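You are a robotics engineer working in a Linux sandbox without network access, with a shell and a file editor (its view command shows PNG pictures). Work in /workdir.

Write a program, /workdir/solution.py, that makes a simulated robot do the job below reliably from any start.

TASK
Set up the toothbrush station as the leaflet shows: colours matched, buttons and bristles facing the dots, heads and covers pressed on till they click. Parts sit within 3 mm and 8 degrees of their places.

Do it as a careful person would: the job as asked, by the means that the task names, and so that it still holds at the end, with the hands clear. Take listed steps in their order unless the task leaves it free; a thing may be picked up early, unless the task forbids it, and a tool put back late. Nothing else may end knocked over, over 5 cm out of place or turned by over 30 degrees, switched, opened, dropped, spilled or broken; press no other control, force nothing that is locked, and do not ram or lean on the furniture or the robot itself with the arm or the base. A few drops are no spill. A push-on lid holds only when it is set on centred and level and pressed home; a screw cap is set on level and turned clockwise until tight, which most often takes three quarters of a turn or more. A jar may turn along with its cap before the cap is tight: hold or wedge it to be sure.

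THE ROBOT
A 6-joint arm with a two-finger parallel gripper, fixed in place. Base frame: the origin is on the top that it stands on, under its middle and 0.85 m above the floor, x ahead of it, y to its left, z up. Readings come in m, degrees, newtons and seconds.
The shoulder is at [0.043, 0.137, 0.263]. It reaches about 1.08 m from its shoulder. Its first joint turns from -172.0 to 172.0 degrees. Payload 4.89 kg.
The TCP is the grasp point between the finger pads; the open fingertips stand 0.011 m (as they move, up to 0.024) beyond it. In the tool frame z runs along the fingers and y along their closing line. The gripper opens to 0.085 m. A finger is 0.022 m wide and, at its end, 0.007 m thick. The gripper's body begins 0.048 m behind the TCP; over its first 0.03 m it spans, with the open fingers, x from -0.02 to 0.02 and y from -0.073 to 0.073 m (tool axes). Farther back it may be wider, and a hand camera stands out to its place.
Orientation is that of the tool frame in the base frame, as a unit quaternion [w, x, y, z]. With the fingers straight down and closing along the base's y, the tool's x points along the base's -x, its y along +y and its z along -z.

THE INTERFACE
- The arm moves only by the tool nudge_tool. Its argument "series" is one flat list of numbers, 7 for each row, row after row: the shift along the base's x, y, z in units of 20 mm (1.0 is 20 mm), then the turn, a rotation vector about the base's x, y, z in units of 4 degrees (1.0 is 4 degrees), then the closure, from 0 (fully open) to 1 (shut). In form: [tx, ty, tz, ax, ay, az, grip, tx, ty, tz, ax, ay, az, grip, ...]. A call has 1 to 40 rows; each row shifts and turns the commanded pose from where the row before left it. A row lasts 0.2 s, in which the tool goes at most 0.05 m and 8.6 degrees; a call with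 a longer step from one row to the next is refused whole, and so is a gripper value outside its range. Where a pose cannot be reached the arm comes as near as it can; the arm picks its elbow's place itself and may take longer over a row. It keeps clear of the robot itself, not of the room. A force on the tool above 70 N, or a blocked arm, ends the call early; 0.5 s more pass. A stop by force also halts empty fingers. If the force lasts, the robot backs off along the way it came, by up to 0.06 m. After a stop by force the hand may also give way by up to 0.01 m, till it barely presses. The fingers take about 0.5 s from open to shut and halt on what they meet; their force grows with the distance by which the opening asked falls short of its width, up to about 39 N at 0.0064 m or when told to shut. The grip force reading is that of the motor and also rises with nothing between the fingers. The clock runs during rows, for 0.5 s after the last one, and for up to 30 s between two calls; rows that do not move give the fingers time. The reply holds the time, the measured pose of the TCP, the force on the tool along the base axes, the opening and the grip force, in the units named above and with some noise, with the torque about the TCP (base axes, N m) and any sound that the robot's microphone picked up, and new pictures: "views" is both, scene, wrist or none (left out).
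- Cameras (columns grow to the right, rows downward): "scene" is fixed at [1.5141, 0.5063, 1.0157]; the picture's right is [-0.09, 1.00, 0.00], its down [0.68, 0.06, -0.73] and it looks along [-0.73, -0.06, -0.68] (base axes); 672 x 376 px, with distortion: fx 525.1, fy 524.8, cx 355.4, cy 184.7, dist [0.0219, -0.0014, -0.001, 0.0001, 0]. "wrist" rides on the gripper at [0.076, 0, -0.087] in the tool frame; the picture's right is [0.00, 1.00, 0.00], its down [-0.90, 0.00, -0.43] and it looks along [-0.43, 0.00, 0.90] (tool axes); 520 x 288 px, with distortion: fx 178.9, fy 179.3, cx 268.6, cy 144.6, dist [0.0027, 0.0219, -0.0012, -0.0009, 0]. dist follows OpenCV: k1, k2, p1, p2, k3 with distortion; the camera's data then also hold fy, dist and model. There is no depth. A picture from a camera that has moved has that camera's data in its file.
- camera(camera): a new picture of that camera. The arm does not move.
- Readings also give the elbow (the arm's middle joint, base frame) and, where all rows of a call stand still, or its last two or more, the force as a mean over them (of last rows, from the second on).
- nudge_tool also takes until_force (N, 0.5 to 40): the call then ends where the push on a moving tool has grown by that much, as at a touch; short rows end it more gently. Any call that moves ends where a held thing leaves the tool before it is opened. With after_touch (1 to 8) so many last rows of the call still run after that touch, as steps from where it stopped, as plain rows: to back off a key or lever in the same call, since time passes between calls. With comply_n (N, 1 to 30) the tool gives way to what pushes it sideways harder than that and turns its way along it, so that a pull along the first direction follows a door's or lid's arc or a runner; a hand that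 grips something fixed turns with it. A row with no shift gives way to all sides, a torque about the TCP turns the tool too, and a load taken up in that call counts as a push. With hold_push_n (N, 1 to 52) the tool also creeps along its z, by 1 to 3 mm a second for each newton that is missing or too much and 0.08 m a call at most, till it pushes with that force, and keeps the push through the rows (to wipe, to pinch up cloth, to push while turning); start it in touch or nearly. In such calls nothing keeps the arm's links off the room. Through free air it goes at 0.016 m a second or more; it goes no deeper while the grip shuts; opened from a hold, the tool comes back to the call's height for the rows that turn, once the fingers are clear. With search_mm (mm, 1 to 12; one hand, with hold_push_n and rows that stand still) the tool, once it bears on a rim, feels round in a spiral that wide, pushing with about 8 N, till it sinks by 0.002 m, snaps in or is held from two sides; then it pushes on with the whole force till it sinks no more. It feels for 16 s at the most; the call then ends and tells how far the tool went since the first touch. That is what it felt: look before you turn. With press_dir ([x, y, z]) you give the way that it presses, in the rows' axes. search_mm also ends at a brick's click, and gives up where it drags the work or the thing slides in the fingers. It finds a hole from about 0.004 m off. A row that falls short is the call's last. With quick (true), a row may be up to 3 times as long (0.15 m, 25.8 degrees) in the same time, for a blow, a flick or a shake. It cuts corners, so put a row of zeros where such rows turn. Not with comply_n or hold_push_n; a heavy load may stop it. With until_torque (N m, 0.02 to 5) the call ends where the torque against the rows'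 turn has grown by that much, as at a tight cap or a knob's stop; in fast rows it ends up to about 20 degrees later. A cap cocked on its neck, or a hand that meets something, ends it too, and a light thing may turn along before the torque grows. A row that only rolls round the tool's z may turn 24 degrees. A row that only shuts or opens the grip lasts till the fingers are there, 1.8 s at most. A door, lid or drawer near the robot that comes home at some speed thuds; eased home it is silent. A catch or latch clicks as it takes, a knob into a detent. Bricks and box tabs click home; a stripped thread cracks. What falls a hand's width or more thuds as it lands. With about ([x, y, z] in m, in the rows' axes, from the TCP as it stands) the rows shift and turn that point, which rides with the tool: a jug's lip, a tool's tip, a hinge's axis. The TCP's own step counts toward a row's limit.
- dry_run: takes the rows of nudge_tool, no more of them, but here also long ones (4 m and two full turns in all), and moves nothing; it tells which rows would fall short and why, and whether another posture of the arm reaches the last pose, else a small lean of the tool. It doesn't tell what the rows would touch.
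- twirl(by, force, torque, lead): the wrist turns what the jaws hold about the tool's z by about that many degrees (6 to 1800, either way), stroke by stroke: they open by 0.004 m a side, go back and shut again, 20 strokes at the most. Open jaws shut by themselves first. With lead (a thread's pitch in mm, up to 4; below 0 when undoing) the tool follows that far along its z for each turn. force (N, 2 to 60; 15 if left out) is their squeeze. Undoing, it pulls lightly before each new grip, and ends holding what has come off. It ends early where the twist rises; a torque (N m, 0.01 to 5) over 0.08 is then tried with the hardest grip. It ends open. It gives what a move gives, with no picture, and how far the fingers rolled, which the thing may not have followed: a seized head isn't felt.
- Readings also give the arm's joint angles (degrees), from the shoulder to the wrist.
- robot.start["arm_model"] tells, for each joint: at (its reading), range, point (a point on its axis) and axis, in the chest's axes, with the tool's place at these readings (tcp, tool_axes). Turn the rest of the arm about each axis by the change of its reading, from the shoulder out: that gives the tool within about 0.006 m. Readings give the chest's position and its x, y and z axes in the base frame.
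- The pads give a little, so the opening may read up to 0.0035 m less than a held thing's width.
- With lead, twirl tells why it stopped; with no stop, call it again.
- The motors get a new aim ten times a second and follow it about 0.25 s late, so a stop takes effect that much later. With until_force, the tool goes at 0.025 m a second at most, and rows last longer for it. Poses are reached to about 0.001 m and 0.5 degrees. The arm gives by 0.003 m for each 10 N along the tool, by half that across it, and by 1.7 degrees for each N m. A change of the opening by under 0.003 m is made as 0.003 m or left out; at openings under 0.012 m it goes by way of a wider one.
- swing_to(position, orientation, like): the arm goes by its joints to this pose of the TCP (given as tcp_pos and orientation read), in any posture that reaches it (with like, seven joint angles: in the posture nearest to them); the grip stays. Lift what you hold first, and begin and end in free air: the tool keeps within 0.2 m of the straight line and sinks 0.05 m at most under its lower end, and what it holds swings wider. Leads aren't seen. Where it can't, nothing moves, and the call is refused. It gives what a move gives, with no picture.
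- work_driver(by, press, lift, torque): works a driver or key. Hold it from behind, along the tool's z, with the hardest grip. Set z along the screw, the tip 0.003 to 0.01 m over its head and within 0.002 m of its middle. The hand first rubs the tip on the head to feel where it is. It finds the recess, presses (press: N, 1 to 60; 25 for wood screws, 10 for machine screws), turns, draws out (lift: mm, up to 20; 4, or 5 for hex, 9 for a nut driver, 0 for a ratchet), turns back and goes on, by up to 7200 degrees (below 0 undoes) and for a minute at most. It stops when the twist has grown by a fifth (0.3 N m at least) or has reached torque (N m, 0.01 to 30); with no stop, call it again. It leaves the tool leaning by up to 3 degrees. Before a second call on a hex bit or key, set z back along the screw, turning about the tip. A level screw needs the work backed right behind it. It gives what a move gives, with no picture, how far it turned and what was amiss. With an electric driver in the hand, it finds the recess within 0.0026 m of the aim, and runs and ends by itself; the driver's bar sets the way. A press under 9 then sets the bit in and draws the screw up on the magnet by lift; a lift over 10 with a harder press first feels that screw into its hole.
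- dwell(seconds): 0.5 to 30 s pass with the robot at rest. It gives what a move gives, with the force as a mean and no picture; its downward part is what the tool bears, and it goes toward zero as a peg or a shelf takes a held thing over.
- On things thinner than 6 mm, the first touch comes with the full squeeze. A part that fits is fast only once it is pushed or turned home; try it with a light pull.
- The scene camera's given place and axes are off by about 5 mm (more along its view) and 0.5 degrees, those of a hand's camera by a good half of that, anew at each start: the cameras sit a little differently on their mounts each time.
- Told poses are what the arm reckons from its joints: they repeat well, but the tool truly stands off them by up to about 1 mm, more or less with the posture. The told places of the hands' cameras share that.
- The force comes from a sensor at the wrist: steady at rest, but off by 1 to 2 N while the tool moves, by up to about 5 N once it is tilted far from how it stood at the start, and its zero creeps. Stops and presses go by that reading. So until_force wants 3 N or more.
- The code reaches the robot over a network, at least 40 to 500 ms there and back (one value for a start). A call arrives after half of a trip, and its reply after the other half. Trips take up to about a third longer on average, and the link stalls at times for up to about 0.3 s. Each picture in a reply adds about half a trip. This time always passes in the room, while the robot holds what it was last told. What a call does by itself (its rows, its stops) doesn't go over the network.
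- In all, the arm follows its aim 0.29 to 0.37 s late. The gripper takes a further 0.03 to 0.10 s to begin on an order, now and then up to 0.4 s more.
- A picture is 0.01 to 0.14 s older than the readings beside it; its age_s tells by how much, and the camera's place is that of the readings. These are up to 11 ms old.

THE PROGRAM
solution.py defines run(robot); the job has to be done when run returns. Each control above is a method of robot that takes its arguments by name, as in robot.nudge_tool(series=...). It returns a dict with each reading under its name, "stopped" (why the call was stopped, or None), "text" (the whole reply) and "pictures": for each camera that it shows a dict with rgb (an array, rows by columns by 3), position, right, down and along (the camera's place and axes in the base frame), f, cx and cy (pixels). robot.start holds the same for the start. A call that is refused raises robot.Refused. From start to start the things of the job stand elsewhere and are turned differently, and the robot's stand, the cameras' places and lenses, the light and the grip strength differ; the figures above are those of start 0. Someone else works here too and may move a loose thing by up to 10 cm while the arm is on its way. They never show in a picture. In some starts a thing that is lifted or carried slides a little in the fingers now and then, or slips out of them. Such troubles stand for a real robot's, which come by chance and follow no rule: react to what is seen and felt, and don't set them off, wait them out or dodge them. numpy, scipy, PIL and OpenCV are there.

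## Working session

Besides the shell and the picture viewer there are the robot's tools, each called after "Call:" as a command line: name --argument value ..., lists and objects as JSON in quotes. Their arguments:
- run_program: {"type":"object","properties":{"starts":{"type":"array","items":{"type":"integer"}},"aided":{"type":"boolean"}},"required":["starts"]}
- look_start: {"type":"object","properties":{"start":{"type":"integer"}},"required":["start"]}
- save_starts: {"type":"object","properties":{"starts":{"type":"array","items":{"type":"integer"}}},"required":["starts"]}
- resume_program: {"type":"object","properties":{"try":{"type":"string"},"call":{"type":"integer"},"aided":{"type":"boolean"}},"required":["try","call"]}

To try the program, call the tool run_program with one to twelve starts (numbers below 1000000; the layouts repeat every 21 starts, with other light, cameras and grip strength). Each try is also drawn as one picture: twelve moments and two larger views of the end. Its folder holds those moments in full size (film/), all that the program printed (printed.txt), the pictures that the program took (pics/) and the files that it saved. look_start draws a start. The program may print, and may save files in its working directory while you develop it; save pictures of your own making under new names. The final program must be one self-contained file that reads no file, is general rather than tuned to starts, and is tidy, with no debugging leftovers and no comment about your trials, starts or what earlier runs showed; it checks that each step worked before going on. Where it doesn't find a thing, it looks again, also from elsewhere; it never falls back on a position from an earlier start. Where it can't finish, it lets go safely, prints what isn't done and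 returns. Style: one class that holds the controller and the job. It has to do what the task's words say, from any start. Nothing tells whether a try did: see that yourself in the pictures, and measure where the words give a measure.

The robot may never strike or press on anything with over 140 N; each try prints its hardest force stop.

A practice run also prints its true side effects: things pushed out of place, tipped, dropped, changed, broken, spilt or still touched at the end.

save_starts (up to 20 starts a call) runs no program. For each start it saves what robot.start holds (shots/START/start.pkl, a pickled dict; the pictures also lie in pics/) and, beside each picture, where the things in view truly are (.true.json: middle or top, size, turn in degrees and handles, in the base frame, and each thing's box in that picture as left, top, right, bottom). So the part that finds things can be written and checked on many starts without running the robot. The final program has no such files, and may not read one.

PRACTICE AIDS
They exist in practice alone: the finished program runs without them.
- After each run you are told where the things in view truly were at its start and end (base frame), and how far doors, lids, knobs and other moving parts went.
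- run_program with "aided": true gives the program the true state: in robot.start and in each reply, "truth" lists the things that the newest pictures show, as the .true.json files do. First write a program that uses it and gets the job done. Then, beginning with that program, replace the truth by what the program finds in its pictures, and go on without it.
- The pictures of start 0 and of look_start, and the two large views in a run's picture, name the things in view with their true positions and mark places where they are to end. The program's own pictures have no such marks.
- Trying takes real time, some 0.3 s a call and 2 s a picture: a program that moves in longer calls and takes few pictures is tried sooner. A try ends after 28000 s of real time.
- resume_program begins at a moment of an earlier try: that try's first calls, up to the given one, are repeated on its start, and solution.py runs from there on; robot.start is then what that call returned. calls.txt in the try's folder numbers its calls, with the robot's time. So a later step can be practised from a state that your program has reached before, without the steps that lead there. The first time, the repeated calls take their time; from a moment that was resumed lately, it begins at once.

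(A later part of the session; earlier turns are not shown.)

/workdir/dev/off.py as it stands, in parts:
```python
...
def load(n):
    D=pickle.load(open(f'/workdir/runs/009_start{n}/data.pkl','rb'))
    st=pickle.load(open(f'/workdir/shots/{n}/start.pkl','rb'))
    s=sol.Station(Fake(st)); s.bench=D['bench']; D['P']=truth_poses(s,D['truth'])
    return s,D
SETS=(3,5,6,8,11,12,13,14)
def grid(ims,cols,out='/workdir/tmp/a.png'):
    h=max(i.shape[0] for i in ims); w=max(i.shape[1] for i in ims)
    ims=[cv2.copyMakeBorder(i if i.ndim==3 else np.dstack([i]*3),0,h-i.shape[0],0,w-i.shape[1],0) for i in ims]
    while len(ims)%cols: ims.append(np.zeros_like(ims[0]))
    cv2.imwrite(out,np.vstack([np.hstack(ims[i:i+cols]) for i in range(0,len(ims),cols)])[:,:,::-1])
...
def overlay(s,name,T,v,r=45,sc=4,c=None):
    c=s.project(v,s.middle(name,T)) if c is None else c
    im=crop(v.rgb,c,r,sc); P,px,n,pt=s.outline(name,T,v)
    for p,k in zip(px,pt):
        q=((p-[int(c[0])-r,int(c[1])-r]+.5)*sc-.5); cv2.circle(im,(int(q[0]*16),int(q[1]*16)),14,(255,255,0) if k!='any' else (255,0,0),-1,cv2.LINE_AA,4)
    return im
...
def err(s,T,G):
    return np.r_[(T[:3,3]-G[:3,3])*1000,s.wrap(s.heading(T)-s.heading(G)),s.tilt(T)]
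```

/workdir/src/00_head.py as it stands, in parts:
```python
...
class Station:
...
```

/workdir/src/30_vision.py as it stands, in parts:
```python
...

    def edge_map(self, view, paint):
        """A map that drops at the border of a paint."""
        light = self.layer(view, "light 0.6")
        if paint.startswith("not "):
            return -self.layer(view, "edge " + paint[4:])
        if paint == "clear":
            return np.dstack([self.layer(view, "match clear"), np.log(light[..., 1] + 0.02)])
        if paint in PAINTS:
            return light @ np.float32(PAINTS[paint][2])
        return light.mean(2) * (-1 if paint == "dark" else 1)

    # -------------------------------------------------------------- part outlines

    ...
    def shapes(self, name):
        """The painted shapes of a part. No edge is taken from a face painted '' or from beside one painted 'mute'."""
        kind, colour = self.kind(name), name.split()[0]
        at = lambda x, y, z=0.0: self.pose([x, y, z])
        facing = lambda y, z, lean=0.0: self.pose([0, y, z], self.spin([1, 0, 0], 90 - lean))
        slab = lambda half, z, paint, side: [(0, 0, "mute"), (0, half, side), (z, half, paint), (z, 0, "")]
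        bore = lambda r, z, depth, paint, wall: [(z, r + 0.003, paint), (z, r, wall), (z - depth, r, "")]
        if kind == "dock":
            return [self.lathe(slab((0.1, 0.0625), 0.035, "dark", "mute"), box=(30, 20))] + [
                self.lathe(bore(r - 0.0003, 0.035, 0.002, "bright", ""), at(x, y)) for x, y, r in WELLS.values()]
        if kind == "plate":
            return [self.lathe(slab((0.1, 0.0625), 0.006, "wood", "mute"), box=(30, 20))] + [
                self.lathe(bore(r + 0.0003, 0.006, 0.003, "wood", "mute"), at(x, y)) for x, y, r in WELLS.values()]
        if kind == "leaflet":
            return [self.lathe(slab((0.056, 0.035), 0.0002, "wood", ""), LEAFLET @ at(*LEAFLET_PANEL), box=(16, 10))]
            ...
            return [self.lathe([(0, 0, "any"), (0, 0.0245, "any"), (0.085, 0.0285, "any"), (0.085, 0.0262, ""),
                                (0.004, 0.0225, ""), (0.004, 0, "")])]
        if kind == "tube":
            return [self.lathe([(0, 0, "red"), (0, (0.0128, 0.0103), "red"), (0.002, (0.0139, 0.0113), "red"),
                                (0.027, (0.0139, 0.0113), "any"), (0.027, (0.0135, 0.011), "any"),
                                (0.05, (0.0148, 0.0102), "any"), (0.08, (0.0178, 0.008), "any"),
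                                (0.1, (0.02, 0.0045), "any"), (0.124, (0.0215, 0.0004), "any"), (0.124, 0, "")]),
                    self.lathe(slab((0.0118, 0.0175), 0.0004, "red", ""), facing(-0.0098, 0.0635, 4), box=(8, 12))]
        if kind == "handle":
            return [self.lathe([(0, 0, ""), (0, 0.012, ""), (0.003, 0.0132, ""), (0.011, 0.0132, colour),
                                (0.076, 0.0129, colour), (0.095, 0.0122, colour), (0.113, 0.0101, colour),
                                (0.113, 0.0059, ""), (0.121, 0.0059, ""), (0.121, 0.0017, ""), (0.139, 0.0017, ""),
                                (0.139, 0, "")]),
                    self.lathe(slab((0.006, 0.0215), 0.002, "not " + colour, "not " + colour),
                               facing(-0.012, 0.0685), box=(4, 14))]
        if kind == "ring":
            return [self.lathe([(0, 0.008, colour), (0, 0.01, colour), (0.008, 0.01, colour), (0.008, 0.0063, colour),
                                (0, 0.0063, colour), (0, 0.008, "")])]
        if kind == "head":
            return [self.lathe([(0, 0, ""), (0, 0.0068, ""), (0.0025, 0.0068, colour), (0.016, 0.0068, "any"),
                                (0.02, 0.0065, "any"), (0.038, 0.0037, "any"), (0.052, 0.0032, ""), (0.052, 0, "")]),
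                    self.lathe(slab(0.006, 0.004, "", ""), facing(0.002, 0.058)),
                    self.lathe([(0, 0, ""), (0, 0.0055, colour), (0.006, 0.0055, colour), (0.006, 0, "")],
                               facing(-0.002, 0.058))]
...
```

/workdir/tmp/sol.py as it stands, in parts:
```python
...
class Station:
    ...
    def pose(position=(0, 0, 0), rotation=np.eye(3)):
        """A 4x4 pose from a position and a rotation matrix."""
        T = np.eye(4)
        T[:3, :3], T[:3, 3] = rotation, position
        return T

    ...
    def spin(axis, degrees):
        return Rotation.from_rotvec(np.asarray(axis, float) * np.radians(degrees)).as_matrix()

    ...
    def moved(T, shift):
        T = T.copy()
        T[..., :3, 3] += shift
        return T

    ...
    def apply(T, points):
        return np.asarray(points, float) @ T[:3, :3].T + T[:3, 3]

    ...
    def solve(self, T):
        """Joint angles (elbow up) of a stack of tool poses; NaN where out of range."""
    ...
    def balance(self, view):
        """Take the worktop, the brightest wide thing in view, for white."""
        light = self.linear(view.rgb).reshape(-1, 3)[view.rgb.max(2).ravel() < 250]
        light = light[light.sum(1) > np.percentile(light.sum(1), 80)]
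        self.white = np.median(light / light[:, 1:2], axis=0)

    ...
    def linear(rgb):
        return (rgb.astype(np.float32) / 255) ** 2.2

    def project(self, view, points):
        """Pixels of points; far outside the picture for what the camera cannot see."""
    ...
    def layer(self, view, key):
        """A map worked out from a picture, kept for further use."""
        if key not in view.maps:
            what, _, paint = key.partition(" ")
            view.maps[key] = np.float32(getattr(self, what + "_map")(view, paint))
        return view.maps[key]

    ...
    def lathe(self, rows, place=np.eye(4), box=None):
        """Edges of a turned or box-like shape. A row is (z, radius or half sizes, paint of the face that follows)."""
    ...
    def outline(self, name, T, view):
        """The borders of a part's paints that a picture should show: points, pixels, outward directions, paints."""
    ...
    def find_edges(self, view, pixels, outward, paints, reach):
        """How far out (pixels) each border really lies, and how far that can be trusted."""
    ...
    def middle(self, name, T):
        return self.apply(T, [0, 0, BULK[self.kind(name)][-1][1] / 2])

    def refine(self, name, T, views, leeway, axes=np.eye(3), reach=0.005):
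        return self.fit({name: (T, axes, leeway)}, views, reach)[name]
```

```bash
cd /workdir; cat dev/off.py dev/foot_data.py dev/truth.py dev/show.py dev/cam.py tmp/t1.py; cat dev/foot_show.py; ls tmp runs; python3 tmp/tab.py | head -80
```

```text
import sys,pickle,glob,os,time,importlib.util,numpy as np,cv2
sys.path.insert(0,'/workdir/dev')
from truth import *
np.set_printoptions(precision=4,suppress=True,linewidth=170)
src=''.join(open(f).read() for f in sorted(glob.glob('/workdir/src/*.py')))
open('/workdir/tmp/sol.py','w').write(src); sys.path.insert(0,'/workdir/tmp')
import sol
class Fake:
    def __init__(s,start): s.start=start
def load(n):
    D=pickle.load(open(f'/workdir/runs/009_start{n}/data.pkl','rb'))
    st=pickle.load(open(f'/workdir/shots/{n}/start.pkl','rb'))
    s=sol.Station(Fake(st)); s.bench=D['bench']; D['P']=truth_poses(s,D['truth'])
    return s,D
SETS=(3,5,6,8,11,12,13,14)
def grid(ims,cols,out='/workdir/tmp/a.png'):
    h=max(i.shape[0] for i in ims); w=max(i.shape[1] for i in ims)
    ims=[cv2.copyMakeBorder(i if i.ndim==3 else np.dstack([i]*3),0,h-i.shape[0],0,w-i.shape[1],0) for i in ims]
    while len(ims)%cols: ims.append(np.zeros_like(ims[0]))
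    cv2.imwrite(out,np.vstack([np.hstack(ims[i:i+cols]) for i in range(0,len(ims),cols)])[:,:,::-1])
def crop(im,c,r,sc):
    im=cv2.copyMakeBorder(im,300,300,300,300,0); x,y=int(c[0])+300,int(c[1])+300
    return cv2.resize(im[y-r:y+r,x-r:x+r],None,fx=sc,fy=sc,interpolation=cv2.INTER_CUBIC)
def overlay(s,name,T,v,r=45,sc=4,c=None):
    c=s.project(v,s.middle(name,T)) if c is None else c
    im=crop(v.rgb,c,r,sc); P,px,n,pt=s.outline(name,T,v)
    for p,k in zip(px,pt):
        q=((p-[int(c[0])-r,int(c[1])-r]+.5)*sc-.5); cv2.circle(im,(int(q[0]*16),int(q[1]*16)),14,(255,255,0) if k!='any' else (255,0,0),-1,cv2.LINE_AA,4)
    return im
FLAT=(.02,.02,.0002,.1,.1,10)
def calib(s,D):
    s.balance(D['high'][0]); s.poses=dict(D['P'])
    vs=D['cal']+D['over'][1:3]+D['plate']
    r=s.fit({k:(D['P'][k],np.eye(3),FLAT) for k in('dock','plate')},vs,0.009,True)
    r=s.fit({k:(r[k][0],np.eye(3),FLAT) for k in('dock','plate')},vs,0.003,True)
    for v in sum((v for v in D.values() if isinstance(v,list) and v and hasattr(v[0],'maps')),[]): v.maps={}
    return r
def err(s,T,G):
    return np.r_[(T[:3,3]-G[:3,3])*1000,s.wrap(s.heading(T)-s.heading(G)),s.tilt(T)]

import pickle,sys,time
sys.path.insert(0,'/workdir/dev')
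from truth import *
def run(robot):
    t0=time.time()
    s=Station(robot); s.poses=truth_poses(s,robot.start['truth']); P=s.poses
    hd=round(s.heading(P['plate'])/45)*45; c=(P['blue ring'][:3,3]+P['pink ring'][:3,3])/2
    s.bench=s.upright([0,0,0],hd); v=(c@s.bench[:3,1]+P['plate'][:3,3]@s.bench[:3,1])/2+0.085; u=(P['plate'][:3,3]@s.bench[:3,0]+c@s.bench[:3,0])/2-0.675
    s.bench=s.upright(s.apply(s.bench,[u,v,0]),hd)
    s.fixtures['leaflet']=[(s.bench@s.pose([.68,.165,.135],s.spin([1,0,0],-26)),np.array([.225,.015,.16]),False)]
    D={'truth':robot.start['truth'],'scene':robot.start['pictures']['scene'],'bench':s.bench,'start':{k:v for k,v in robot.start.items() if k!='pictures'},'first':s.first}
    def at(u,v,z,az,lean=0):
        ok=s.travel(s.pose(s.apply(s.bench,[u,v,z]),s.hand(hd+az,lean)),rest=4)
        if not ok: print('no way',u,v,z); return []
        return [s.snap()]
    D['high']=at(.62,-.05,.45,90,-10)
    D['over']=at(.42,-.05,.27,90)+at(.65,-.05,.27,90,10)+at(.88,-.05,.25,90)+at(.97,.08,.22,30,20)
    d=np.linalg.inv(s.bench)@P['dock']
    D['cal']=[w for az in (90,0,-90,170) for w in at(d[0,3],d[1,3],.125,az)]
    s.set_gap(.085)
    for n in ['plate','cup','tube','first cover','second cover','third cover','pink handle','green head','blue ring']:
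        T=P[n]; tgt=s.apply(T,[0,0,H[s.kind(n)]/2])
        D[n]=s.look(tgt,2 if 'cover' not in n else 3,skip=[n],spot=(.02,0,.06) if n not in('plate','cup','tube','pink handle') else (.01,0,.09))
    pickle.dump(D,open('data.pkl','wb')); print('real',time.time()-t0,'cpu',time.process_time())
import numpy as np
NAMES={'toothbrush dock':'dock','bamboo deck plate':'plate','white rinsing cup':'cup','toothpaste tube with the red cap':'tube'}
H={'dock':.047,'plate':.006,'cup':.085,'tube':.124,'handle':.139,'ring':.008,'head':.064,'cover':.047}
def short(n):
    if n in NAMES: return NAMES[n]
    w=n.split()
    if w[-1]=='cover': return 'cover'
    if w[-1] in ('handle','ring','head') and w[0] in('blue','pink','green'): return w[0]+' '+w[-1]
def truth_poses(s,things):
    out={};k=0
    for o in things:
        n=short(o['name'])
        if n is None: continue
        h=H[n.split()[-1]]
        if n=='cover': n=('first','second','third')[k]+' cover'; k+=1
        R=s.spin([0,0,1],o['yaw'])@s.spin([0,1,0],o['tilt'])
        out[n]=s.pose(np.array(o['centre'])-R[:,2]*h/2,R)
    return out
import sys,pickle,cv2,numpy as np
# show.py out scale cols files...
out,sc,cols=sys.argv[1],float(sys.argv[2]),int(sys.argv[3])
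ims=[]
for f in sys.argv[4:]:
    crop=None
    if '@' in f: f,c=f.split('@'); crop=[int(v) for v in c.split(',')]
    if f.endswith('.pkl'):
        d=pickle.load(open(f,'rb')); im=list(d['pictures'].values())[0]['rgb'][:,:,::-1]
    else: im=cv2.imread(f)
    if crop: im=im[crop[1]:crop[3],crop[0]:crop[2]]
    ims.append(cv2.resize(im,None,fx=sc,fy=sc,interpolation=cv2.INTER_CUBIC))
h=max(i.shape[0] for i in ims); w=max(i.shape[1] for i in ims)
ims=[cv2.copyMakeBorder(i,0,h-i.shape[0],0,w-i.shape[1],0) for i in ims]
while len(ims)%cols: ims.append(np.zeros_like(ims[0]))
cv2.imwrite(out,np.vstack([np.hstack(ims[i:i+cols]) for i in range(0,len(ims),cols)]))
import numpy as np, pickle, cv2, json
class Cam:
    def __init__(s,p):
        if isinstance(p,str):
            if p.endswith('.pkl'): p=list(pickle.load(open(p,'rb'))['pictures'].values())[0]
            else:
                d=json.load(open(p.replace('.png','.json'))); d['rgb']=cv2.imread(p)[:,:,::-1].copy(); p=d
        s.rgb=p['rgb']; s.o=np.array(p['position'],float)
        s.R=np.array([p['right'],p['down'],p['along']],float).T
        s.K=np.array([[p['f'],0,p['cx']],[0,p.get('fy',p['f']),p['cy']],[0,0,1.]]); s.d=np.array(p.get('dist',[0]*5),float)
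    def proj(s,P):
        P=np.array(P,float); c=(P-s.o)@s.R; x=c[...,0]/c[...,2]; y=c[...,1]/c[...,2]
        k1,k2,p1,p2,k3=s.d; r=x*x+y*y; g=1+k1*r+k2*r*r+k3*r**3
        return np.stack([s.K[0,0]*(x*g+2*p1*x*y+p2*(r+2*x*x))+s.K[0,2], s.K[1,1]*(y*g+p1*(r+2*y*y)+2*p2*x*y)+s.K[1,2]],-1)
    def ray(s,uv):
        uv=np.array(uv,float); n=cv2.undistortPointsIter(uv.reshape(-1,1,2),s.K,s.d,None,None,(3,30,1e-9)).reshape(-1,2)
        v=np.c_[n,np.ones(len(n))]@s.R.T
        return (v/np.linalg.norm(v,axis=1)[:,None]).reshape(uv.shape[:-1]+(3,))
    def on(s,uv,z):
        v=s.ray(uv); return s.o+v*((z-s.o[2])/v[...,2])[...,None]
    def plane(s,o,ex,ey,xr,yr,res):
        X,Y=np.meshgrid(np.arange(xr[0],xr[1],res),np.arange(yr[1],yr[0],-res))
        uv=s.proj(np.array(o)+X[...,None]*ex+Y[...,None]*ey).astype(np.float32)
        return cv2.remap(s.rgb,uv[...,0],uv[...,1],cv2.INTER_CUBIC)
def tri(obs):
    A=np.zeros((3,3));b=np.zeros(3)
    for c,uv in obs:
        v=c.ray(uv);M=np.eye(3)-np.outer(v,v);A+=M;b+=M@c.o
    return np.linalg.solve(A,b)
import sys; sys.path.insert(0,'/workdir/dev')
from off import *
from scipy.spatial.transform import Rotation as Rot
np.set_printoptions(precision=2)
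M={}
for n in SETS:
    s,D=load(n); t=time.time(); r=calib(s,D); M[n]=s.mount
    print(n,s.white,s.mount[:3,3]*1000,Rot.from_matrix(s.mount[:3,:3]).as_rotvec(degrees=True),[(err(s,r[k][0],D['P'][k])[:4],round(r[k][1],2)) for k in r],round(time.time()-t,1))
pickle.dump(M,open('/workdir/tmp/mounts.pkl','wb'))

import pickle
def run(robot):
    s=Station(robot)
    print(s.solve(s.tool[None]), s.joints(), s.forward(s.joints()[None])[0][0][:3,3]-s.tool[:3,3])
    tr={o['name']:o for o in robot.start['truth']}
    s.bench=s.upright([0,0,0],45)
    sc=robot.start['pictures']['scene']; a=np.array(sc['along']); r=np.array(sc['right']); d=np.array(sc['down'])
    def pic(n,cam='scene'):
        x=robot.camera(camera=cam); x['tool']=s.tool; x['gap']=s.gap; pickle.dump(x,open(n+'.pkl','wb'))
    c=np.array(sc['position'])+a*0.2
    def go(T):
        ok=s.travel(T); print('go',ok,np.round((s.tool[:3,3]-T[:3,3])*1000,1),round(s.angle_to(T),2),s.joints()); assert ok
    def show(name,tag,z,w,az,lean=0,flip=False,mid=0.03,back=True):
        o=tr[name]; p=np.array(o['centre']); p[2]=z
        R=s.hand(az,lean,flip); T=s.pose(p-R[:,2]*s.tip(w),R)
        s.set_gap(w+0.018); H=s.moved(T,UP*0.2 if lean==0 else UP*0.15-[.02,.02,0]); go(H); s.glide(T,0.01,1); s.set_gap(0)
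        print(tag,'gap',s.gap,s.reading['finger_force']); s.glide(H,rest=2); print(s.reading['text'].split('joint')[0]); pic(tag+'_w','wrist')
        go(s.pose([0.45,0.1,0.42],R))
        R0=np.c_[-r,a,d]; R0=R0 if np.linalg.det(R0)>0 else np.c_[-r,-a,d]
        for k,roll in enumerate((90,0)):
            go(s.pose(c-d*mid+a*0.02,R0@s.spin(UP,roll))); pic(f'{tag}{k}')
        go(s.pose([0.45,0.1,0.42],R)); go(H); s.glide(s.moved(T,UP*0.03)); print(s.glide(s.moved(T,-UP*.003),0.004,until_force=5)); s.set_gap(w+0.018); s.glide(H)
    show('blue toothbrush handle','handle',0.098,0.024,45+90,mid=0.05)
    show('pink brush head','head',0.058,0.012,45+90,mid=0.04)
    show('green name ring','ring',0.009,0.02,45+90,mid=0.02)
    show('toothpaste tube with the red cap','tube',0.11,0.004,83,mid=0.07)
runs:
002_start1
004_start2
005_start2
006_start3
007_start14
008_start3
009_start11
009_start12
009_start13
009_start14
009_start3
009_start5
009_start6
009_start8

tmp:
a.png
b.png
cal2.npy
geo.py
layouts.txt
mounts.pkl
s0.png
sheet0.png
sheet1.png
sheet2.png
sheet3.png
sol.py
t1.py
tab.py
== 0 tcp [0.5538, 0.197, 0.255] cam [1.5141 0.5063 1.0157] 525.1 178.9 16
    dock [0.495, 0.452, 0.024] y54 t0
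    plate [0.721, 0.605, 0.021] y45 t0
    handle [0.255, 0.282, 0.076] y49 t0 | [0.301, 0.335, 0.076] y49 t0 | [0.209, 0.229, 0.076] y49 t0
    ring [0.391, 0.256, 0.01] y49 t0 | [0.299, 0.15, 0.01] y49 t0 | [0.345, 0.203, 0.01] y49 t0
    brush head [0.254, 0.189, 0.038] y49 t0 | [0.3, 0.242, 0.038] y49 t0 | [0.346, 0.295, 0.038] y49 t0
    cup [0.766, 0.768, 0.049] y45 t0
    tube [0.839, 0.699, 0.068] y45 t0
    cover [0.592, 0.631, 0.03] y45 t0 | [0.627, 0.667, 0.03] y45 t0 | [0.663, 0.702, 0.03] y45 t0
== 1 tcp [0.4922, 0.0015, 0.2775] cam [ 0.2736 -0.5406  0.8093] 436.5 178.9 16
    dock [0.68, -0.054, 0.024] y97 t0
    plate [0.926, -0.075, 0.021] y2 t0
    handle [0.421, 0.03, 0.076] y0 t0 | [0.491, 0.03, 0.076] y0 t0 | [0.351, 0.029, 0.076] y0 t0
    ring [0.492, -0.09, 0.01] y0 t0 | [0.352, -0.091, 0.01] y0 t0 | [0.422, -0.09, 0.01] y0 t0
    brush head [0.352, -0.031, 0.038] y0 t0 | [0.422, -0.03, 0.038] y0 t0 | [0.492, -0.03, 0.038] y0 t0
    cup [1.004, 0.038, 0.049] y-174 t0
    tube [1.087, -0.029, 0.068] y-127 t0
    cover [0.848, 0.032, 0.03] y2 t0 | [0.898, 0.034, 0.03] y2 t0 | [0.948, 0.036, 0.03] y2 t0
== 2 tcp [0.587, 0.0466, 0.293] cam [ 0.2404 -0.4766  0.8483] 399.6 178.9 16
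    dock [0.691, -0.073, 0.024] y-161 t0
    plate [0.942, -0.064, 0.021] y-2 t0
    handle [0.398, 0.019, 0.076] y1 t0 | [0.468, 0.02, 0.076] y1 t0 | [0.328, 0.018, 0.076] y1 t0
    ring [0.47, -0.1, 0.01] y1 t0 | [0.33, -0.102, 0.01] y1 t0 | [0.4, -0.101, 0.01] y1 t0
    brush head [0.329, -0.042, 0.038] y1 t0 | [0.399, -0.041, 0.038] y1 t0 | [0.469, -0.04, 0.038] y1 t0
    cup [1.092, 0.015, 0.049] y-2 t0
    tube [1.092, -0.085, 0.068] y-2 t0
    cover [0.855, 0.043, 0.019] y-91 t90 | [1.017, 0.047, 0.019] y171 t90 | [0.973, 0.045, 0.03] y-2 t0
== 3 tcp [0.5851, 0.2422, 0.2542] cam [ 0.3947 -0.3269  0.6359] 525.1 178.9 16
    dock [0.464, 0.427, 0.024] y34 t0
    plate [0.682, 0.579, 0.021] y48 t0
    handle [0.26, 0.279, 0.076] y45 t0 | [0.31, 0.328, 0.076] y45 t0 | [0.21, 0.23, 0.076] y45 t0
    ring [0.394, 0.243, 0.01] y45 t0 | [0.295, 0.144, 0.01] y45 t0 | [0.345, 0.194, 0.01] y45 t0
    brush head [0.253, 0.187, 0.038] y45 t0 | [0.302, 0.236, 0.038] y45 t0 | [0.352, 0.286, 0.038] y45 t0
    cup [0.718, 0.744, 0.049] y48 t0
    tube [0.585, 0.628, 0.068] y83 t0
    cover [0.547, 0.587, 0.019] y-56 t90 | [0.62, 0.675, 0.019] y96 t90 | [0.621, 0.757, 0.013] y40 t90
== 4 tcp [0.3514, -0.3563, 0.326] cam [-0.2721 -0.4648  0.704 ] 437.7 178.9 16
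    dock [0.489, -0.492, 0.024] y-38 t0
    plate [0.659, -0.668, 0.021] y-45 t0
    handle [0.323, -0.219, 0.076] y-41 t0 | [0.375, -0.265, 0.076] y-41 t0 | [0.27, -0.173, 0.076] y-41 t0
    ring [0.296, -0.355, 0.01] y-41 t0 | [0.191, -0.263, 0.01] y-41 t0 | [0.243, -0.309, 0.01] y-41 t0
    brush head [0.23, -0.218, 0.038] y-41 t0 | [0.283, -0.264, 0.038] y-41 t0 | [0.335, -0.311, 0.038] y-41 t0
    cup [0.822, -0.713, 0.049] y-45 t0
    tube [0.753, -0.785, 0.068] y-45 t0
    cover [0.685, -0.539, 0.03] y-45 t0 | [0.707, -0.576, 0.019] y103 t90 | [0.755, -0.609, 0.03] y-45 t0
== 5 tcp [0.1743, -0.5206, 0.2567] cam [ 0.6149 -1.2967  0.6785] 480.1 178.9 16
    dock [0.457, -0.538, 0.024] y-55 t0
    plate [0.623, -0.703, 0.021] y-45 t0
    handle [0.317, -0.285, 0.076] y-42 t0 | [0.37, -0.331, 0.076] y-42 t0 | [0.265, -0.238, 0.076] y-42 t0
    ring [0.29, -0.421, 0.01] y-42 t0 | [0.185, -0.328, 0.01] y-42 t0 | [0.238, -0.375, 0.01] y-42 t0
    brush head [0.225, -0.283, 0.038] y-42 t0 | [0.277, -0.33, 0.038] y-42 t0 | [0.33, -0.376, 0.038] y-42 t0
    cup [0.786, -0.748, 0.049] y-45 t0
    tube [0.718, -0.821, 0.068] y-45 t0
    cover [0.649, -0.574, 0.03] y-45 t0 | [0.744, -0.694, 0.019] y-122 t90 | [0.708, -0.624, 0.019] y126 t90
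== 6 tcp [0.3512, -0.2611, 0.335] cam [ 1.3412 -0.5586  0.7152] 524.5 178.9 16
    dock [0.665, -0.05, 0.024] y-134 t0
    plate [0.925, -0.064, 0.021] y0 t0
    handle [0.406, 0.028, 0.076] y0 t0 | [0.476, 0.028, 0.076] y0 t0 | [0.336, 0.027, 0.076] y0 t0
    ring [0.476, -0.092, 0.01] y0 t0 | [0.336, -0.093, 0.01] y0 t0 | [0.406, -0.092, 0.01] y0 t0
    brush head [0.336, -0.033, 0.038] y0 t0 | [0.406, -0.033, 0.038] y0 t0 | [0.476, -0.032, 0.038] y0 t0
    cup [1.071, 0.021, 0.049] y0 t0
    tube [1.075, -0.079, 0.068] y0 t0
    cover [0.851, 0.045, 0.03] y0 t0 | [1.107, 0.095, 0.013] y177 t90 | [0.948, 0.103, 0.013] y91 t90
== 7 tcp [0.2152, -0.6099, 0.3406] cam [ 0.7306 -1.1436  0.7501] 418.0 178.9 16
    dock [0.444, -0.438, 0.024] y133 t0
    plate [0.634, -0.647, 0.021] y-45 t0
    handle [0.319, -0.218, 0.076] y-42 t0 | [0.37, -0.265, 0.076] y-42 t0 | [0.267, -0.171, 0.076] y-42 t0
    ring [0.289, -0.354, 0.01] y-42 t0 | [0.186, -0.26, 0.01] y-42 t0 | [0.238, -0.307, 0.01] y-42 t0
    brush head [0.226, -0.216, 0.038] y-42 t0 | [0.278, -0.263, 0.038] y-42 t0 | [0.33, -0.31, 0.038] y-42 t0
    cup [0.797, -0.691, 0.049] y-45 t0
    tube [0.728, -0.764, 0.068] y-45 t0
    cover [0.659, -0.518, 0.03] y-45 t0 | [0.751, -0.634, 0.019] y-127 t90 | [0.73, -0.588, 0.03] y-45 t0
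== 8 tcp [0.5912, -0.1496, 0.3222] cam [ 1.2688 -0.4421  0.8256] 479.2 178.9 16
    dock [0.707, -0.05, 0.024] y-89 t0
    plate [0.946, -0.069, 0.021] y1 t0
    handle [0.401, 0.014, 0.076] y-4 t0 | [0.471, 0.009, 0.076] y-4 t0 | [0.331, 0.019, 0.076] y-4 t0
    ring [0.462, -0.111, 0.01] y-4 t0 | [0.323, -0.101, 0.01] y-4 t0 | [0.392, -0.106, 0.01] y-4 t0
    brush head [0.327, -0.041, 0.038] y-4 t0 | [0.397, -0.046, 0.038] y-4 t0 | [0.467, -0.051, 0.038] y-4 t0
    cup [1.104, 0.006, 0.049] y176 t0
    tube [1.096, -0.083, 0.068] y1 t0
```

View /workdir/start0/pics/000_scene.png

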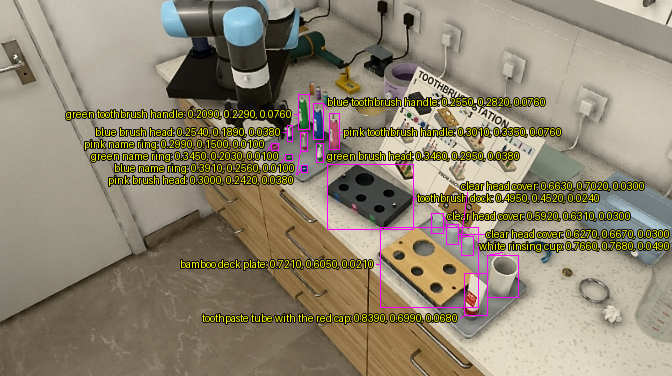

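```bash
cd /workdir; cat > tmp/t2.py <<'E'
import sys; sys.path.insert(0,'/workdir/dev')
from off import *
np.set_printoptions(precision=2)
M=pickle.load(open('/workdir/tmp/mounts.pkl','rb'))
name=sys.argv[1]; r=int(sys.argv[2]); sc=float(sys.argv[3]); ims=[]
for n in SETS:
    s,D=load(n); s.mount=M[n]; s.balance(D['high'][0]); s.poses=dict(D['P'])
    G=D['P'][name]; t=time.time()
    T0=s.moved(G,[.002,-.002,0])@s.pose(rotation=s.spin([0,0,1],5))
    T,sh=s.refine(name,T0,D[name],(.01,.01,.01,.1,.1,15))
    print(n,err(s,T,G),round(sh,2),round(time.time()-t,2))
    if len(ims)<12:
        for v in D[name][:2]: ims.append(overlay(s,name,T,v,r,sc))
grid(ims,4)
E
python3 tmp/t2.py "pink handle" 70 2.5
```

```text
3 [-1.06  0.56  0.51 -3.91  0.  ] 0.78 0.08
5 [-0.44  0.08  0.36 -4.36  0.02] 0.68 0.08
6 [ 0.83 -0.82  0.6  -6.04  0.05] 0.66 0.08
8 [ 0.52 -0.82  0.88 -7.31  0.05] 0.67 0.09
11 [ 0.85  0.45  0.45 -5.67  0.01] 0.73 0.09
12 [0.83 2.12 0.13 1.63 0.04] 0.67 0.09
13 [ 0.27  0.94  0.9  -7.95  0.04] 0.66 0.09
14 [ 1.58 -0.75  0.99 -8.28  0.04] 0.61 0.08
```

View /workdir/tmp/a.png

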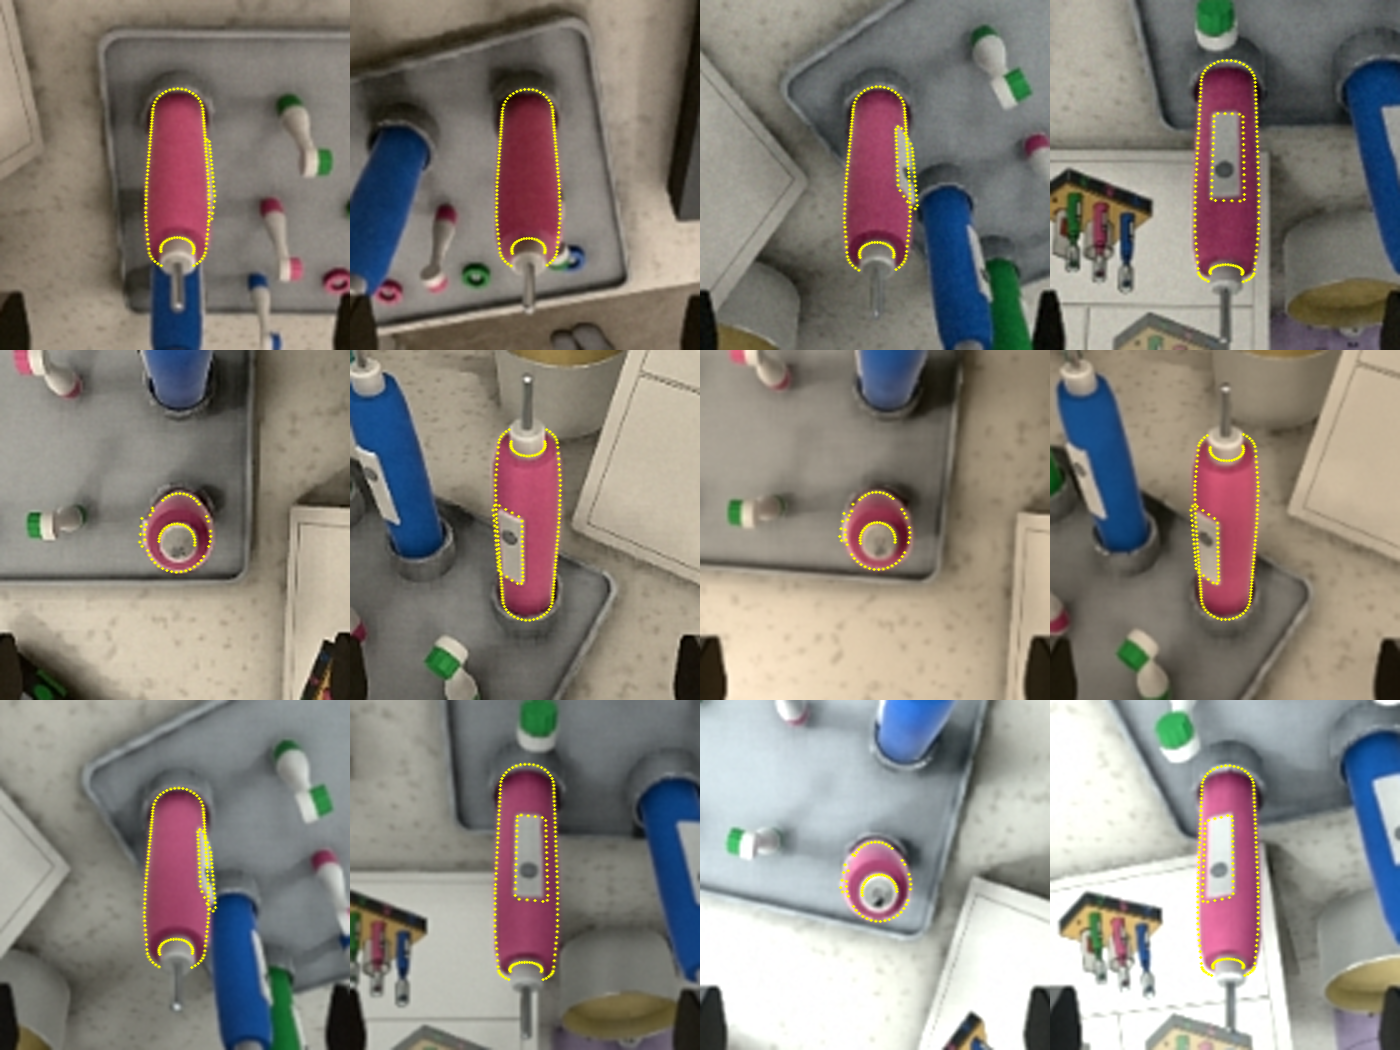

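```bash
cd /workdir
cat > dev/tune.py <<'E'
from off import *
M=pickle.load(open('/workdir/tmp/mounts.pkl','rb'))
def sets():
    out=[]
    for n in SETS:
        s,D=load(n); s.mount=M[n]; s.balance(D['high'][0]); s.poses=dict(D['P']); out.append((n,s,D))
    return out
def tune(cases,shapes,p0,leeway,iters=5,prior=None,reach=0.003):
    """cases: [(s,name,T,views)], shapes(s,name,p)"""
    p=np.array(p0,float); cases=[list(c) for c in cases]
    def setm(s,name,p):
        e,b=zip(*shapes(s,name,p)); s.models[name]=[np.concatenate(x) for x in zip(*e)],b
    for it in range(iters):
        A=[];b=[];w=[];sh=[]
        for c in cases:
            s,name,T,views=c; setm(s,name,p); T,share=s.refine(name,T,views,leeway,reach=reach); c[2]=T; sh.append(share)
            base=s.models[name][0][0].copy(); d=[]
            for k in range(len(p)):
                q=p.copy(); q[k]+=1e-6; setm(s,name,q); x=s.models[name][0][0]
                if x.shape!=base.shape:
                    q[k]-=2e-6; setm(s,name,q); d.append((base-s.models[name][0][0])/1e-6)
                else: d.append((x-base)/1e-6)
            setm(s,name,p); d=np.array(d); W=s.apply(T,base); rows=[];off=[];ww=[]
            from scipy.spatial import cKDTree
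            tree=cKDTree(W)
            for v in views:
                P,px,n,pt=s.outline(name,T,v)
                if len(P)<4: continue
                idx=tree.query(P)[1]
                pull=np.stack([((s.project(v,P+e)-px)*n).sum(1) for e in 1e-5*np.eye(3)],1)/1e-5
                o,t=s.find_edges(v,px,n,pt,2.5)
                J=np.einsum('knj,nj->nk',d[:,idx]@T[:3,:3].T,pull)
                Jp=np.hstack([pull,np.cross(P-s.middle(name,T),pull)])*np.array(leeway)*np.repeat([1,np.pi/180],3)
                rows.append(np.hstack([J,Jp])); off.append(o); ww.append(t/(1+(o/0.9)**2))
            if not rows: continue
            R=np.vstack(rows);o=np.concatenate(off);ww=np.concatenate(ww)
            Hh=R.T@(R*ww[:,None]); g=R.T@(o*ww); k=len(p); Hh[k:,k:]+=np.eye(6)
            S=Hh[:k,k:]@np.linalg.inv(Hh[k:,k:]); A.append(Hh[:k,:k]-S@Hh[k:,:k]); b.append(g[:k]-S@g[k:])
        pr=np.diag(1/np.broadcast_to(prior if prior is not None else 0.0004,len(p))**2)
        p=p+np.linalg.solve(sum(A)+pr,sum(b))
        print(it,np.round(p*1000,2),round(np.mean(sh),3))
    return p,cases
E
cat > tmp/t3.py <<'E'
import sys; sys.path.insert(0,'/workdir/dev')
from tune import *
np.set_printoptions(precision=2)
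S=sets()
def shapes(s,name,p):
    colour=name.split()[0]
    facing = lambda y, z, lean=0.0: s.pose([0, y, z], s.spin([1, 0, 0], 90 - lean))
    r0,r1,r2,r3,r4,top,neck,w,z0,z1,y0,y1=p
    return [s.lathe([(0, 0, ""), (0, 0.012, ""), (0.003, 0.0132, ""), (0.025, r0, colour),(0.05,r1,colour),
                                (0.076, r2, colour), (0.095, r3, colour), (top, r4, colour),
                                (top, neck, ""), (0.121, 0.0059, ""), (0.121, 0.0017, ""), (0.139, 0.0017, ""),
                                (0.139, 0, "")]),
            s.lathe([(0,0,"mute"),(0,(w,(z1-z0)/2),"not "+colour),(y1-y0,(w,(z1-z0)/2),"not "+colour),(y1-y0,0,"")],facing(-y0,(z0+z1)/2),box=(4,14))]
cases=[(s,c+' handle',D['P'][c+' handle'],D['pink handle']+D['green head']+D['blue ring']) for n,s,D in S for c in ('pink','blue','green')]
p,cases=tune(cases,shapes,[.0132,.0132,.0129,.0122,.0101,.1128,.0059,.0055,.047,.09,.012,.0135],(.003,.003,.0005,.1,.1,.1),6)
ims=[]
for (s,name,T,views),(n,_,D) in zip(cases[::3],S):
    out=[]
    for c in ('pink','blue','green'):
        name=c+' handle'; G=D['P'][name]
        T,sh=s.refine(name,s.moved(G,[.002,-.002,0])@s.pose(rotation=s.spin([0,0,1],5)),views,(.01,.01,.01,.1,.1,15)); out.append(np.r_[err(s,T,G)[:4],sh])
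    print(n,*out)
    for v in D['pink handle']: ims.append(overlay(s,'pink handle',cases[3*SETS.index(n)][2],v,65,2.5))
grid(ims[:8],4)
E
python3 tmp/t3.py
```

```text
0 [ 13.55  13.66  13.45  12.86  10.6  112.7    5.55   4.96  47.58  90.03  12.46  13.26] 0.562
1 [ 13.65  13.79  13.64  13.06  10.8  112.87   5.46   4.85  47.83  90.17  12.66  12.95] 0.745
2 [ 13.68  13.83  13.71  13.14  10.93 113.05   5.37   4.85  48.05  90.38  12.76  12.75] 0.776
3 [ 13.68  13.85  13.75  13.18  11.01 113.24   5.31   4.86  48.24  90.59  12.63  12.81] 0.8
4 [ 13.67  13.85  13.77  13.2   11.06 113.41   5.26   4.85  48.45  90.78  12.75  12.69] 0.79
5 [ 13.66  13.85  13.78  13.21  11.09 113.59   5.23   4.85  48.61  90.95  12.63  12.77] 0.802
3 [-1.22  0.47 -2.35  0.17  0.85] [-0.92 -0.55 -2.17  0.31  0.73] [-0.61 -1.01 -4.56 -0.68  0.5 ]
5 [-0.5  -0.18 -1.58  1.15  0.87] [ 0.26  0.75 -1.88  0.45  0.83] [-0.52 -0.13 -1.37  0.47  0.78]
6 [ 0.64 -0.46 -1.94  1.28  0.85] [ 0.36 -0.62 -1.75 -0.13  0.84] [ 1.24 -0.27 -2.71 -4.25  0.64]
8 [ 0.41 -0.65 -2.01  1.3   0.88] [ 0.36 -0.46 -2.31  1.47  0.79] [ 0.11 -0.3  -4.53 -3.86  0.7 ]
11 [ 0.76  0.36 -1.47  0.12  0.88] [ 0.68  0.46 -1.6  -0.26  0.87] [ 0.67  0.44 -3.11 -1.37  0.71]
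12 [-0.03  1.35 -1.44  0.49  0.86] [-0.04  0.56 -1.09 -1.1   0.85] [-0.16  0.39 -1.32  0.77  0.75]
13 [-0.24  0.29 -1.26 -1.32  0.91] [-0.46  0.49 -1.18 -0.3   0.85] [-0.53 -0.27 -2.96 -0.65  0.72]
14 [ 1.23 -0.25 -2.07 -0.54  0.78] [ 0.11 -1.39 -2.6  -0.4   0.77] [ 0.24 -1.65 -2.27  1.84  0.79]
```

View /workdir/tmp/a.png

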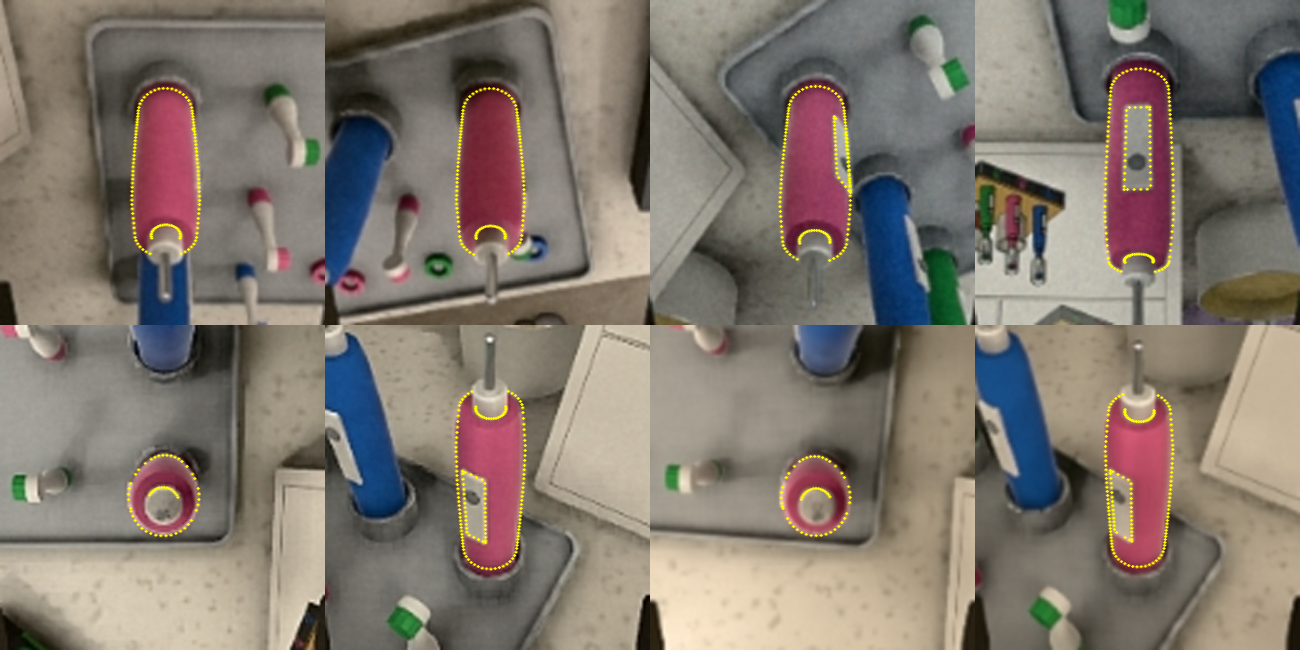

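```bash
cd /workdir; sed -i 's/T,share=s.refine(name,T,views,leeway,reach=reach); c\[2\]=T/T,share=s.refine(name,T,views,leeway,reach=reach); T[2,3]=c[2][2,3] if leeway[2]<1e-4 else T[2,3]; c[2]=T/; s/rows.append(np.hstack(\[J,Jp\])); off.append(o);/rows.append(np.hstack([J,Jp])); off.append(o); RES.append((np.median(np.linalg.norm(pull,axis=1)),np.median(o),np.median(abs(o)),len(o)));/; s/A=\[\];b=\[\];w=\[\];sh=\[\]/A=[];b=[];w=[];sh=[];RES=[]/; s/print(it,np.round(p\*1000,2),round(np.mean(sh),3))/RES=np.array(RES); RES=RES[RES[:,3]>25]; h=RES[:,0]>np.median(RES[:,0])\n        if it in (0,iters-1): print(it,np.round(p*1000,2),round(np.mean(sh),3),"near",RES[h,:3].mean(0),"far",RES[~h,:3].mean(0))/' dev/tune.py
cat > tmp/t3.py <<'E'
import sys; sys.path.insert(0,'/workdir/dev')
from tune import *
np.set_printoptions(precision=2)
def shapes(s,name,p):
    colour=name.split()[0]
    facing = lambda y, z, lean=0.0: s.pose([0, y, z], s.spin([1, 0, 0], 90 - lean))
    r0,r1,r2,r3,r4,top,neck,w,z0,z1,y1=p
    return [s.lathe([(0, 0, ""), (0, 0.012, ""), (0.003, 0.0132, "mute"), (0.025, r0, colour),(0.05,r1,colour),
                                (0.076, r2, colour), (0.095, r3, colour), (top, r4, colour),
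                                (top, neck, ""), (0.121, 0.0059, ""), (0.121, 0.0017, ""), (0.139, 0.0017, ""),
                                (0.139, 0, "")]),
            s.lathe([(0,(w,(z1-z0)/2),"not "+colour),(0,0,"")],facing(-y1,(z0+z1)/2),box=(4,14)) if 0 else
            s.lathe([(0,0,""),(0,(w,(z1-z0)/2),""),(1e-4,(w,(z1-z0)/2),"not "+colour),(1e-4,0,"")],facing(-y1,(z0+z1)/2),box=(4,14))]
orig=sol.Station.edge_map
for g in (1,0.7,1/2.2):
    def em(self,view,paint):
        light=cv2.GaussianBlur(np.float32(self.linear(view.rgb)/self.white/np.percentile(self.linear(view.rgb)[...,1],85))**g,(0,0),0.6)
        if paint.startswith("not "): return -self.layer(view,"edge "+paint[4:])
        return light@np.float32(sol.PAINTS[paint][2])
    sol.Station.edge_map=em
    S=sets()
    cases=[(s,c+' handle',D['P'][c+' handle'],D['pink handle']+D['green head']+D['blue ring']+D['over'][:1]) for n,s,D in S for c in ('pink','blue','green')]
    p,cases=tune(cases,shapes,[.0132,.0132,.0129,.0122,.0101,.1128,.0059,.005,.047,.09,.0135],(.003,.003,.00001,.1,.1,.1),5)
E
python3 tmp/t3.py
```

```text
0 [ 13.53  13.67  13.35  12.88  10.59 112.32   5.52   4.81  46.94  89.43  13.08] 0.668 near [1542.82    0.49    0.78] far [785.49   0.38   0.76]
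4 [ 13.62  13.88  13.69  13.14  11.02 111.86   5.08   4.75  46.9   89.17  12.73] 0.834 near [1535.61   -0.02    0.42] far [785.22   0.06   0.52]
0 [ 13.5   13.53  13.24  12.65  10.49 112.23   5.66   5.14  46.32  89.68  12.72] 0.768 near [1543.71    0.44    0.69] far [785.61   0.26   0.55]
4 [ 13.54  13.66  13.47  12.8   10.81 111.79   5.44   5.19  45.99  89.57  12.29] 0.859 near [1536.19    0.02    0.35] far [785.95   0.03   0.43]
0 [ 13.26  13.25  13.01  12.31  10.32 112.19   5.93   5.55  45.63  90.14  12.29] 0.74 near [1546.66    0.23    0.7 ] far [786.15  -0.01   0.53]
4 [ 13.31  13.26  13.09  12.36  10.4  111.96   5.92   5.66  45.23  90.15  11.83] 0.848 near [1537.94    0.02    0.41] far [785.41  -0.06   0.4 ]
```

```bash
cd /workdir; python3 - <<'E'
p='src/30_vision.py'; t=open(p).read()
old=t[t.index('    def edge_map'):t.index('    # -------------------------------------------------------------- part outlines')]
new='''    def edge_map(self, view, paint):
        """A map that drops at the border of a paint."""
        tone = cv2.GaussianBlur(self.layer(view, "light 0.1") ** (1 / 2.2), (0, 0), 0.6)
        if paint.startswith("not "):
            return -self.layer(view, "edge " + paint[4:])
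        if paint == "clear":
            return np.dstack([self.layer(view, "match clear"), 2.2 * np.log(tone[..., 1] + 0.02)])
        if paint in PAINTS:
            return tone @ np.float32(PAINTS[paint][2])
        return tone.mean(2) * (-1 if paint == "dark" else 1)

'''
t=t.replace(old,new)
old=t[t.index('        if kind == "handle":'):t.index('        if kind == "ring":')]
new='''        if kind == "handle":
            return [self.lathe([(0, 0, ""), (0, 0.012, ""), (0.003, 0.0132, "mute"), (0.028, 0.0133, colour),
                                (0.076, 0.0131, colour), (0.095, 0.0124, colour), (0.112, 0.0104, colour),
                                (0.112, 0.0059, ""), (0.121, 0.0059, ""), (0.121, 0.0017, ""), (0.139, 0.0017, ""),
                                (0.139, 0, "")]),
                    self.lathe(label((0.0056, 0.0225), "not " + colour), facing(-0.012, 0.0677), box=(4, 14))]
'''
t=t.replace(old,new)
t=t.replace('''        bore = lambda''','''        label = lambda half, paint: [(0, half, ""), (0.0001, half, paint), (0.0001, 0, "")]
        bore = lambda''')
open(p,'w').write(t)
E
cat > tmp/t4.py <<'E'
import sys; sys.path.insert(0,'/workdir/dev')
from tune import *
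np.set_printoptions(precision=2)
S=sets()
at = lambda x, y, z=0.0: sol.Station.pose([x, y, z])
def shapes(s,name,p):
    hx,hy,z,xh,yh,rh,xc,yc,rc,xt,yt,rt=p
    slab = lambda half, z, paint, side: [(0, 0, "mute"), (0, half, side), (z, half, paint), (z, 0, "")]
    bore = lambda r, z, depth, paint, wall: [(z, r + 0.003, paint), (z, r, wall), (z - depth, r, "")]
    W=[(-xh,yh,rh),(0,yh,rh),(xh,yh,rh),(xc,yc,rc),(xt,yt,rt)]
    if name=='dock': return [s.lathe(slab((hx,hy), z, "dark", "mute"), box=(30, 20))] + [s.lathe(bore(r, z, 0.002, "bright", ""), at(x, y)) for x, y, r in W]
    return [s.lathe(slab((hx,hy), z, "wood", "mute"), box=(30, 20))] + [s.lathe(bore(r, z, 0.003, "wood", "mute"), at(x, y)) for x, y, r in W]
for name,z in (('dock',.035),('plate',.006)):
    cases=[(s,name,s.moved(D['P'][name],[0,0,-D['P'][name][2,3] if name=='dock' else 0]),D['cal']+D['over'][1:3]+D['plate']) for n,s,D in S]
    p,cases=tune(cases,shapes,[.1,.0625,z,.062,-.0345,.014,-.04,.0275,.026,.045,.0275,.015],(.003,.003,.00001,.1,.1,3),4)
E
python3 tmp/t1.py; python3 tmp/t4.py
```

```text
3 [1.19 1.   0.78] [-0.96 -0.94 -2.47] [ 0.04 -0.04 -0.16] [(array([-0.42, -0.07, -1.05,  0.25]), np.float64(0.98)), (array([-0.57, -0.16,  0.79,  0.09]), np.float64(0.93))] 0.9
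5 [1.03 1.   0.86] [ 1.34 -1.05  2.33] [ 0.23  0.21 -0.36] [(array([-0.47, -0.07, -0.92,  0.19]), np.float64(0.97)), (array([-0.34,  0.2 ,  0.6 ,  0.  ]), np.float64(0.99))] 1.0
6 [1.13 1.   0.78] [ 2.01  2.37 -1.12] [0.28 0.29 0.14] [(array([ 1.33,  0.09, -0.85,  0.31]), np.float64(0.96)), (array([ 0.35, -0.12,  0.42,  0.38]), np.float64(0.94))] 0.8
8 [1.21 1.   0.71] [-0.06  0.33 -4.96] [-0.06  0.31 -0.01] [(array([-0.24, -0.32, -0.76,  0.04]), np.float64(0.98)), (array([ 0.15,  0.36,  0.66, -0.16]), np.float64(0.88))] 0.8
11 [0.99 1.   0.89] [ 1.83  1.15 -0.84] [-0.11  0.19 -0.22] [(array([ 1.46,  0.11, -1.16,  0.19]), np.float64(0.98)), (array([ 0.84, -0.06,  0.78, -0.41]), np.float64(0.98))] 0.8
12 [0.96 1.   0.91] [-1.62 -1.02 -5.44] [-0.27  0.05 -0.16] [(array([ 0.8 ,  1.26, -1.06,  0.06]), np.float64(0.98)), (array([0.57, 0.46, 0.62, 0.35]), np.float64(0.96))] 0.8
13 [1.01 1.   0.84] [ 0.56  0.94 -0.4 ] [ 0.22  0.07 -0.03] [(array([ 0.68,  0.2 , -1.23, -0.04]), np.float64(0.97)), (array([ 0.63, -0.07,  0.68, -0.11]), np.float64(0.98))] 0.8
14 [1.09 1.   0.82] [-0.33  0.75 -3.92] [ 0.18  0.09 -0.  ] [(array([ 0.65, -0.63, -1.1 , -0.46]), np.float64(0.98)), (array([ 0.53, -0.13,  0.79,  0.03]), np.float64(0.95))] 0.8
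0 [ 99.79  62.29  34.42  61.97 -34.47  13.96 -39.94  27.48  25.95  44.98  27.46  14.96] 0.972 near [1110.24   -0.14    0.4 ] far [742.73   0.03   0.26]
3 [ 99.76  62.28  34.35  61.97 -34.48  13.96 -39.93  27.48  25.95  44.98  27.44  14.96] 0.978 near [1107.81   -0.02    0.15] far [740.83   0.05   0.16]
0 [100.2   62.69   6.36  62.15 -34.33  13.85 -40.01  27.83  26.13  45.03  27.72  14.94] 0.943 near [1009.65    0.21    0.34] far [702.35   0.3    0.38]
3 [100.29  62.76   6.42  62.17 -34.22  13.73 -39.9   27.98  26.16  45.11  27.88  14.91] 0.964 near [1010.99   -0.04    0.29] far [704.72   0.12   0.28]
```

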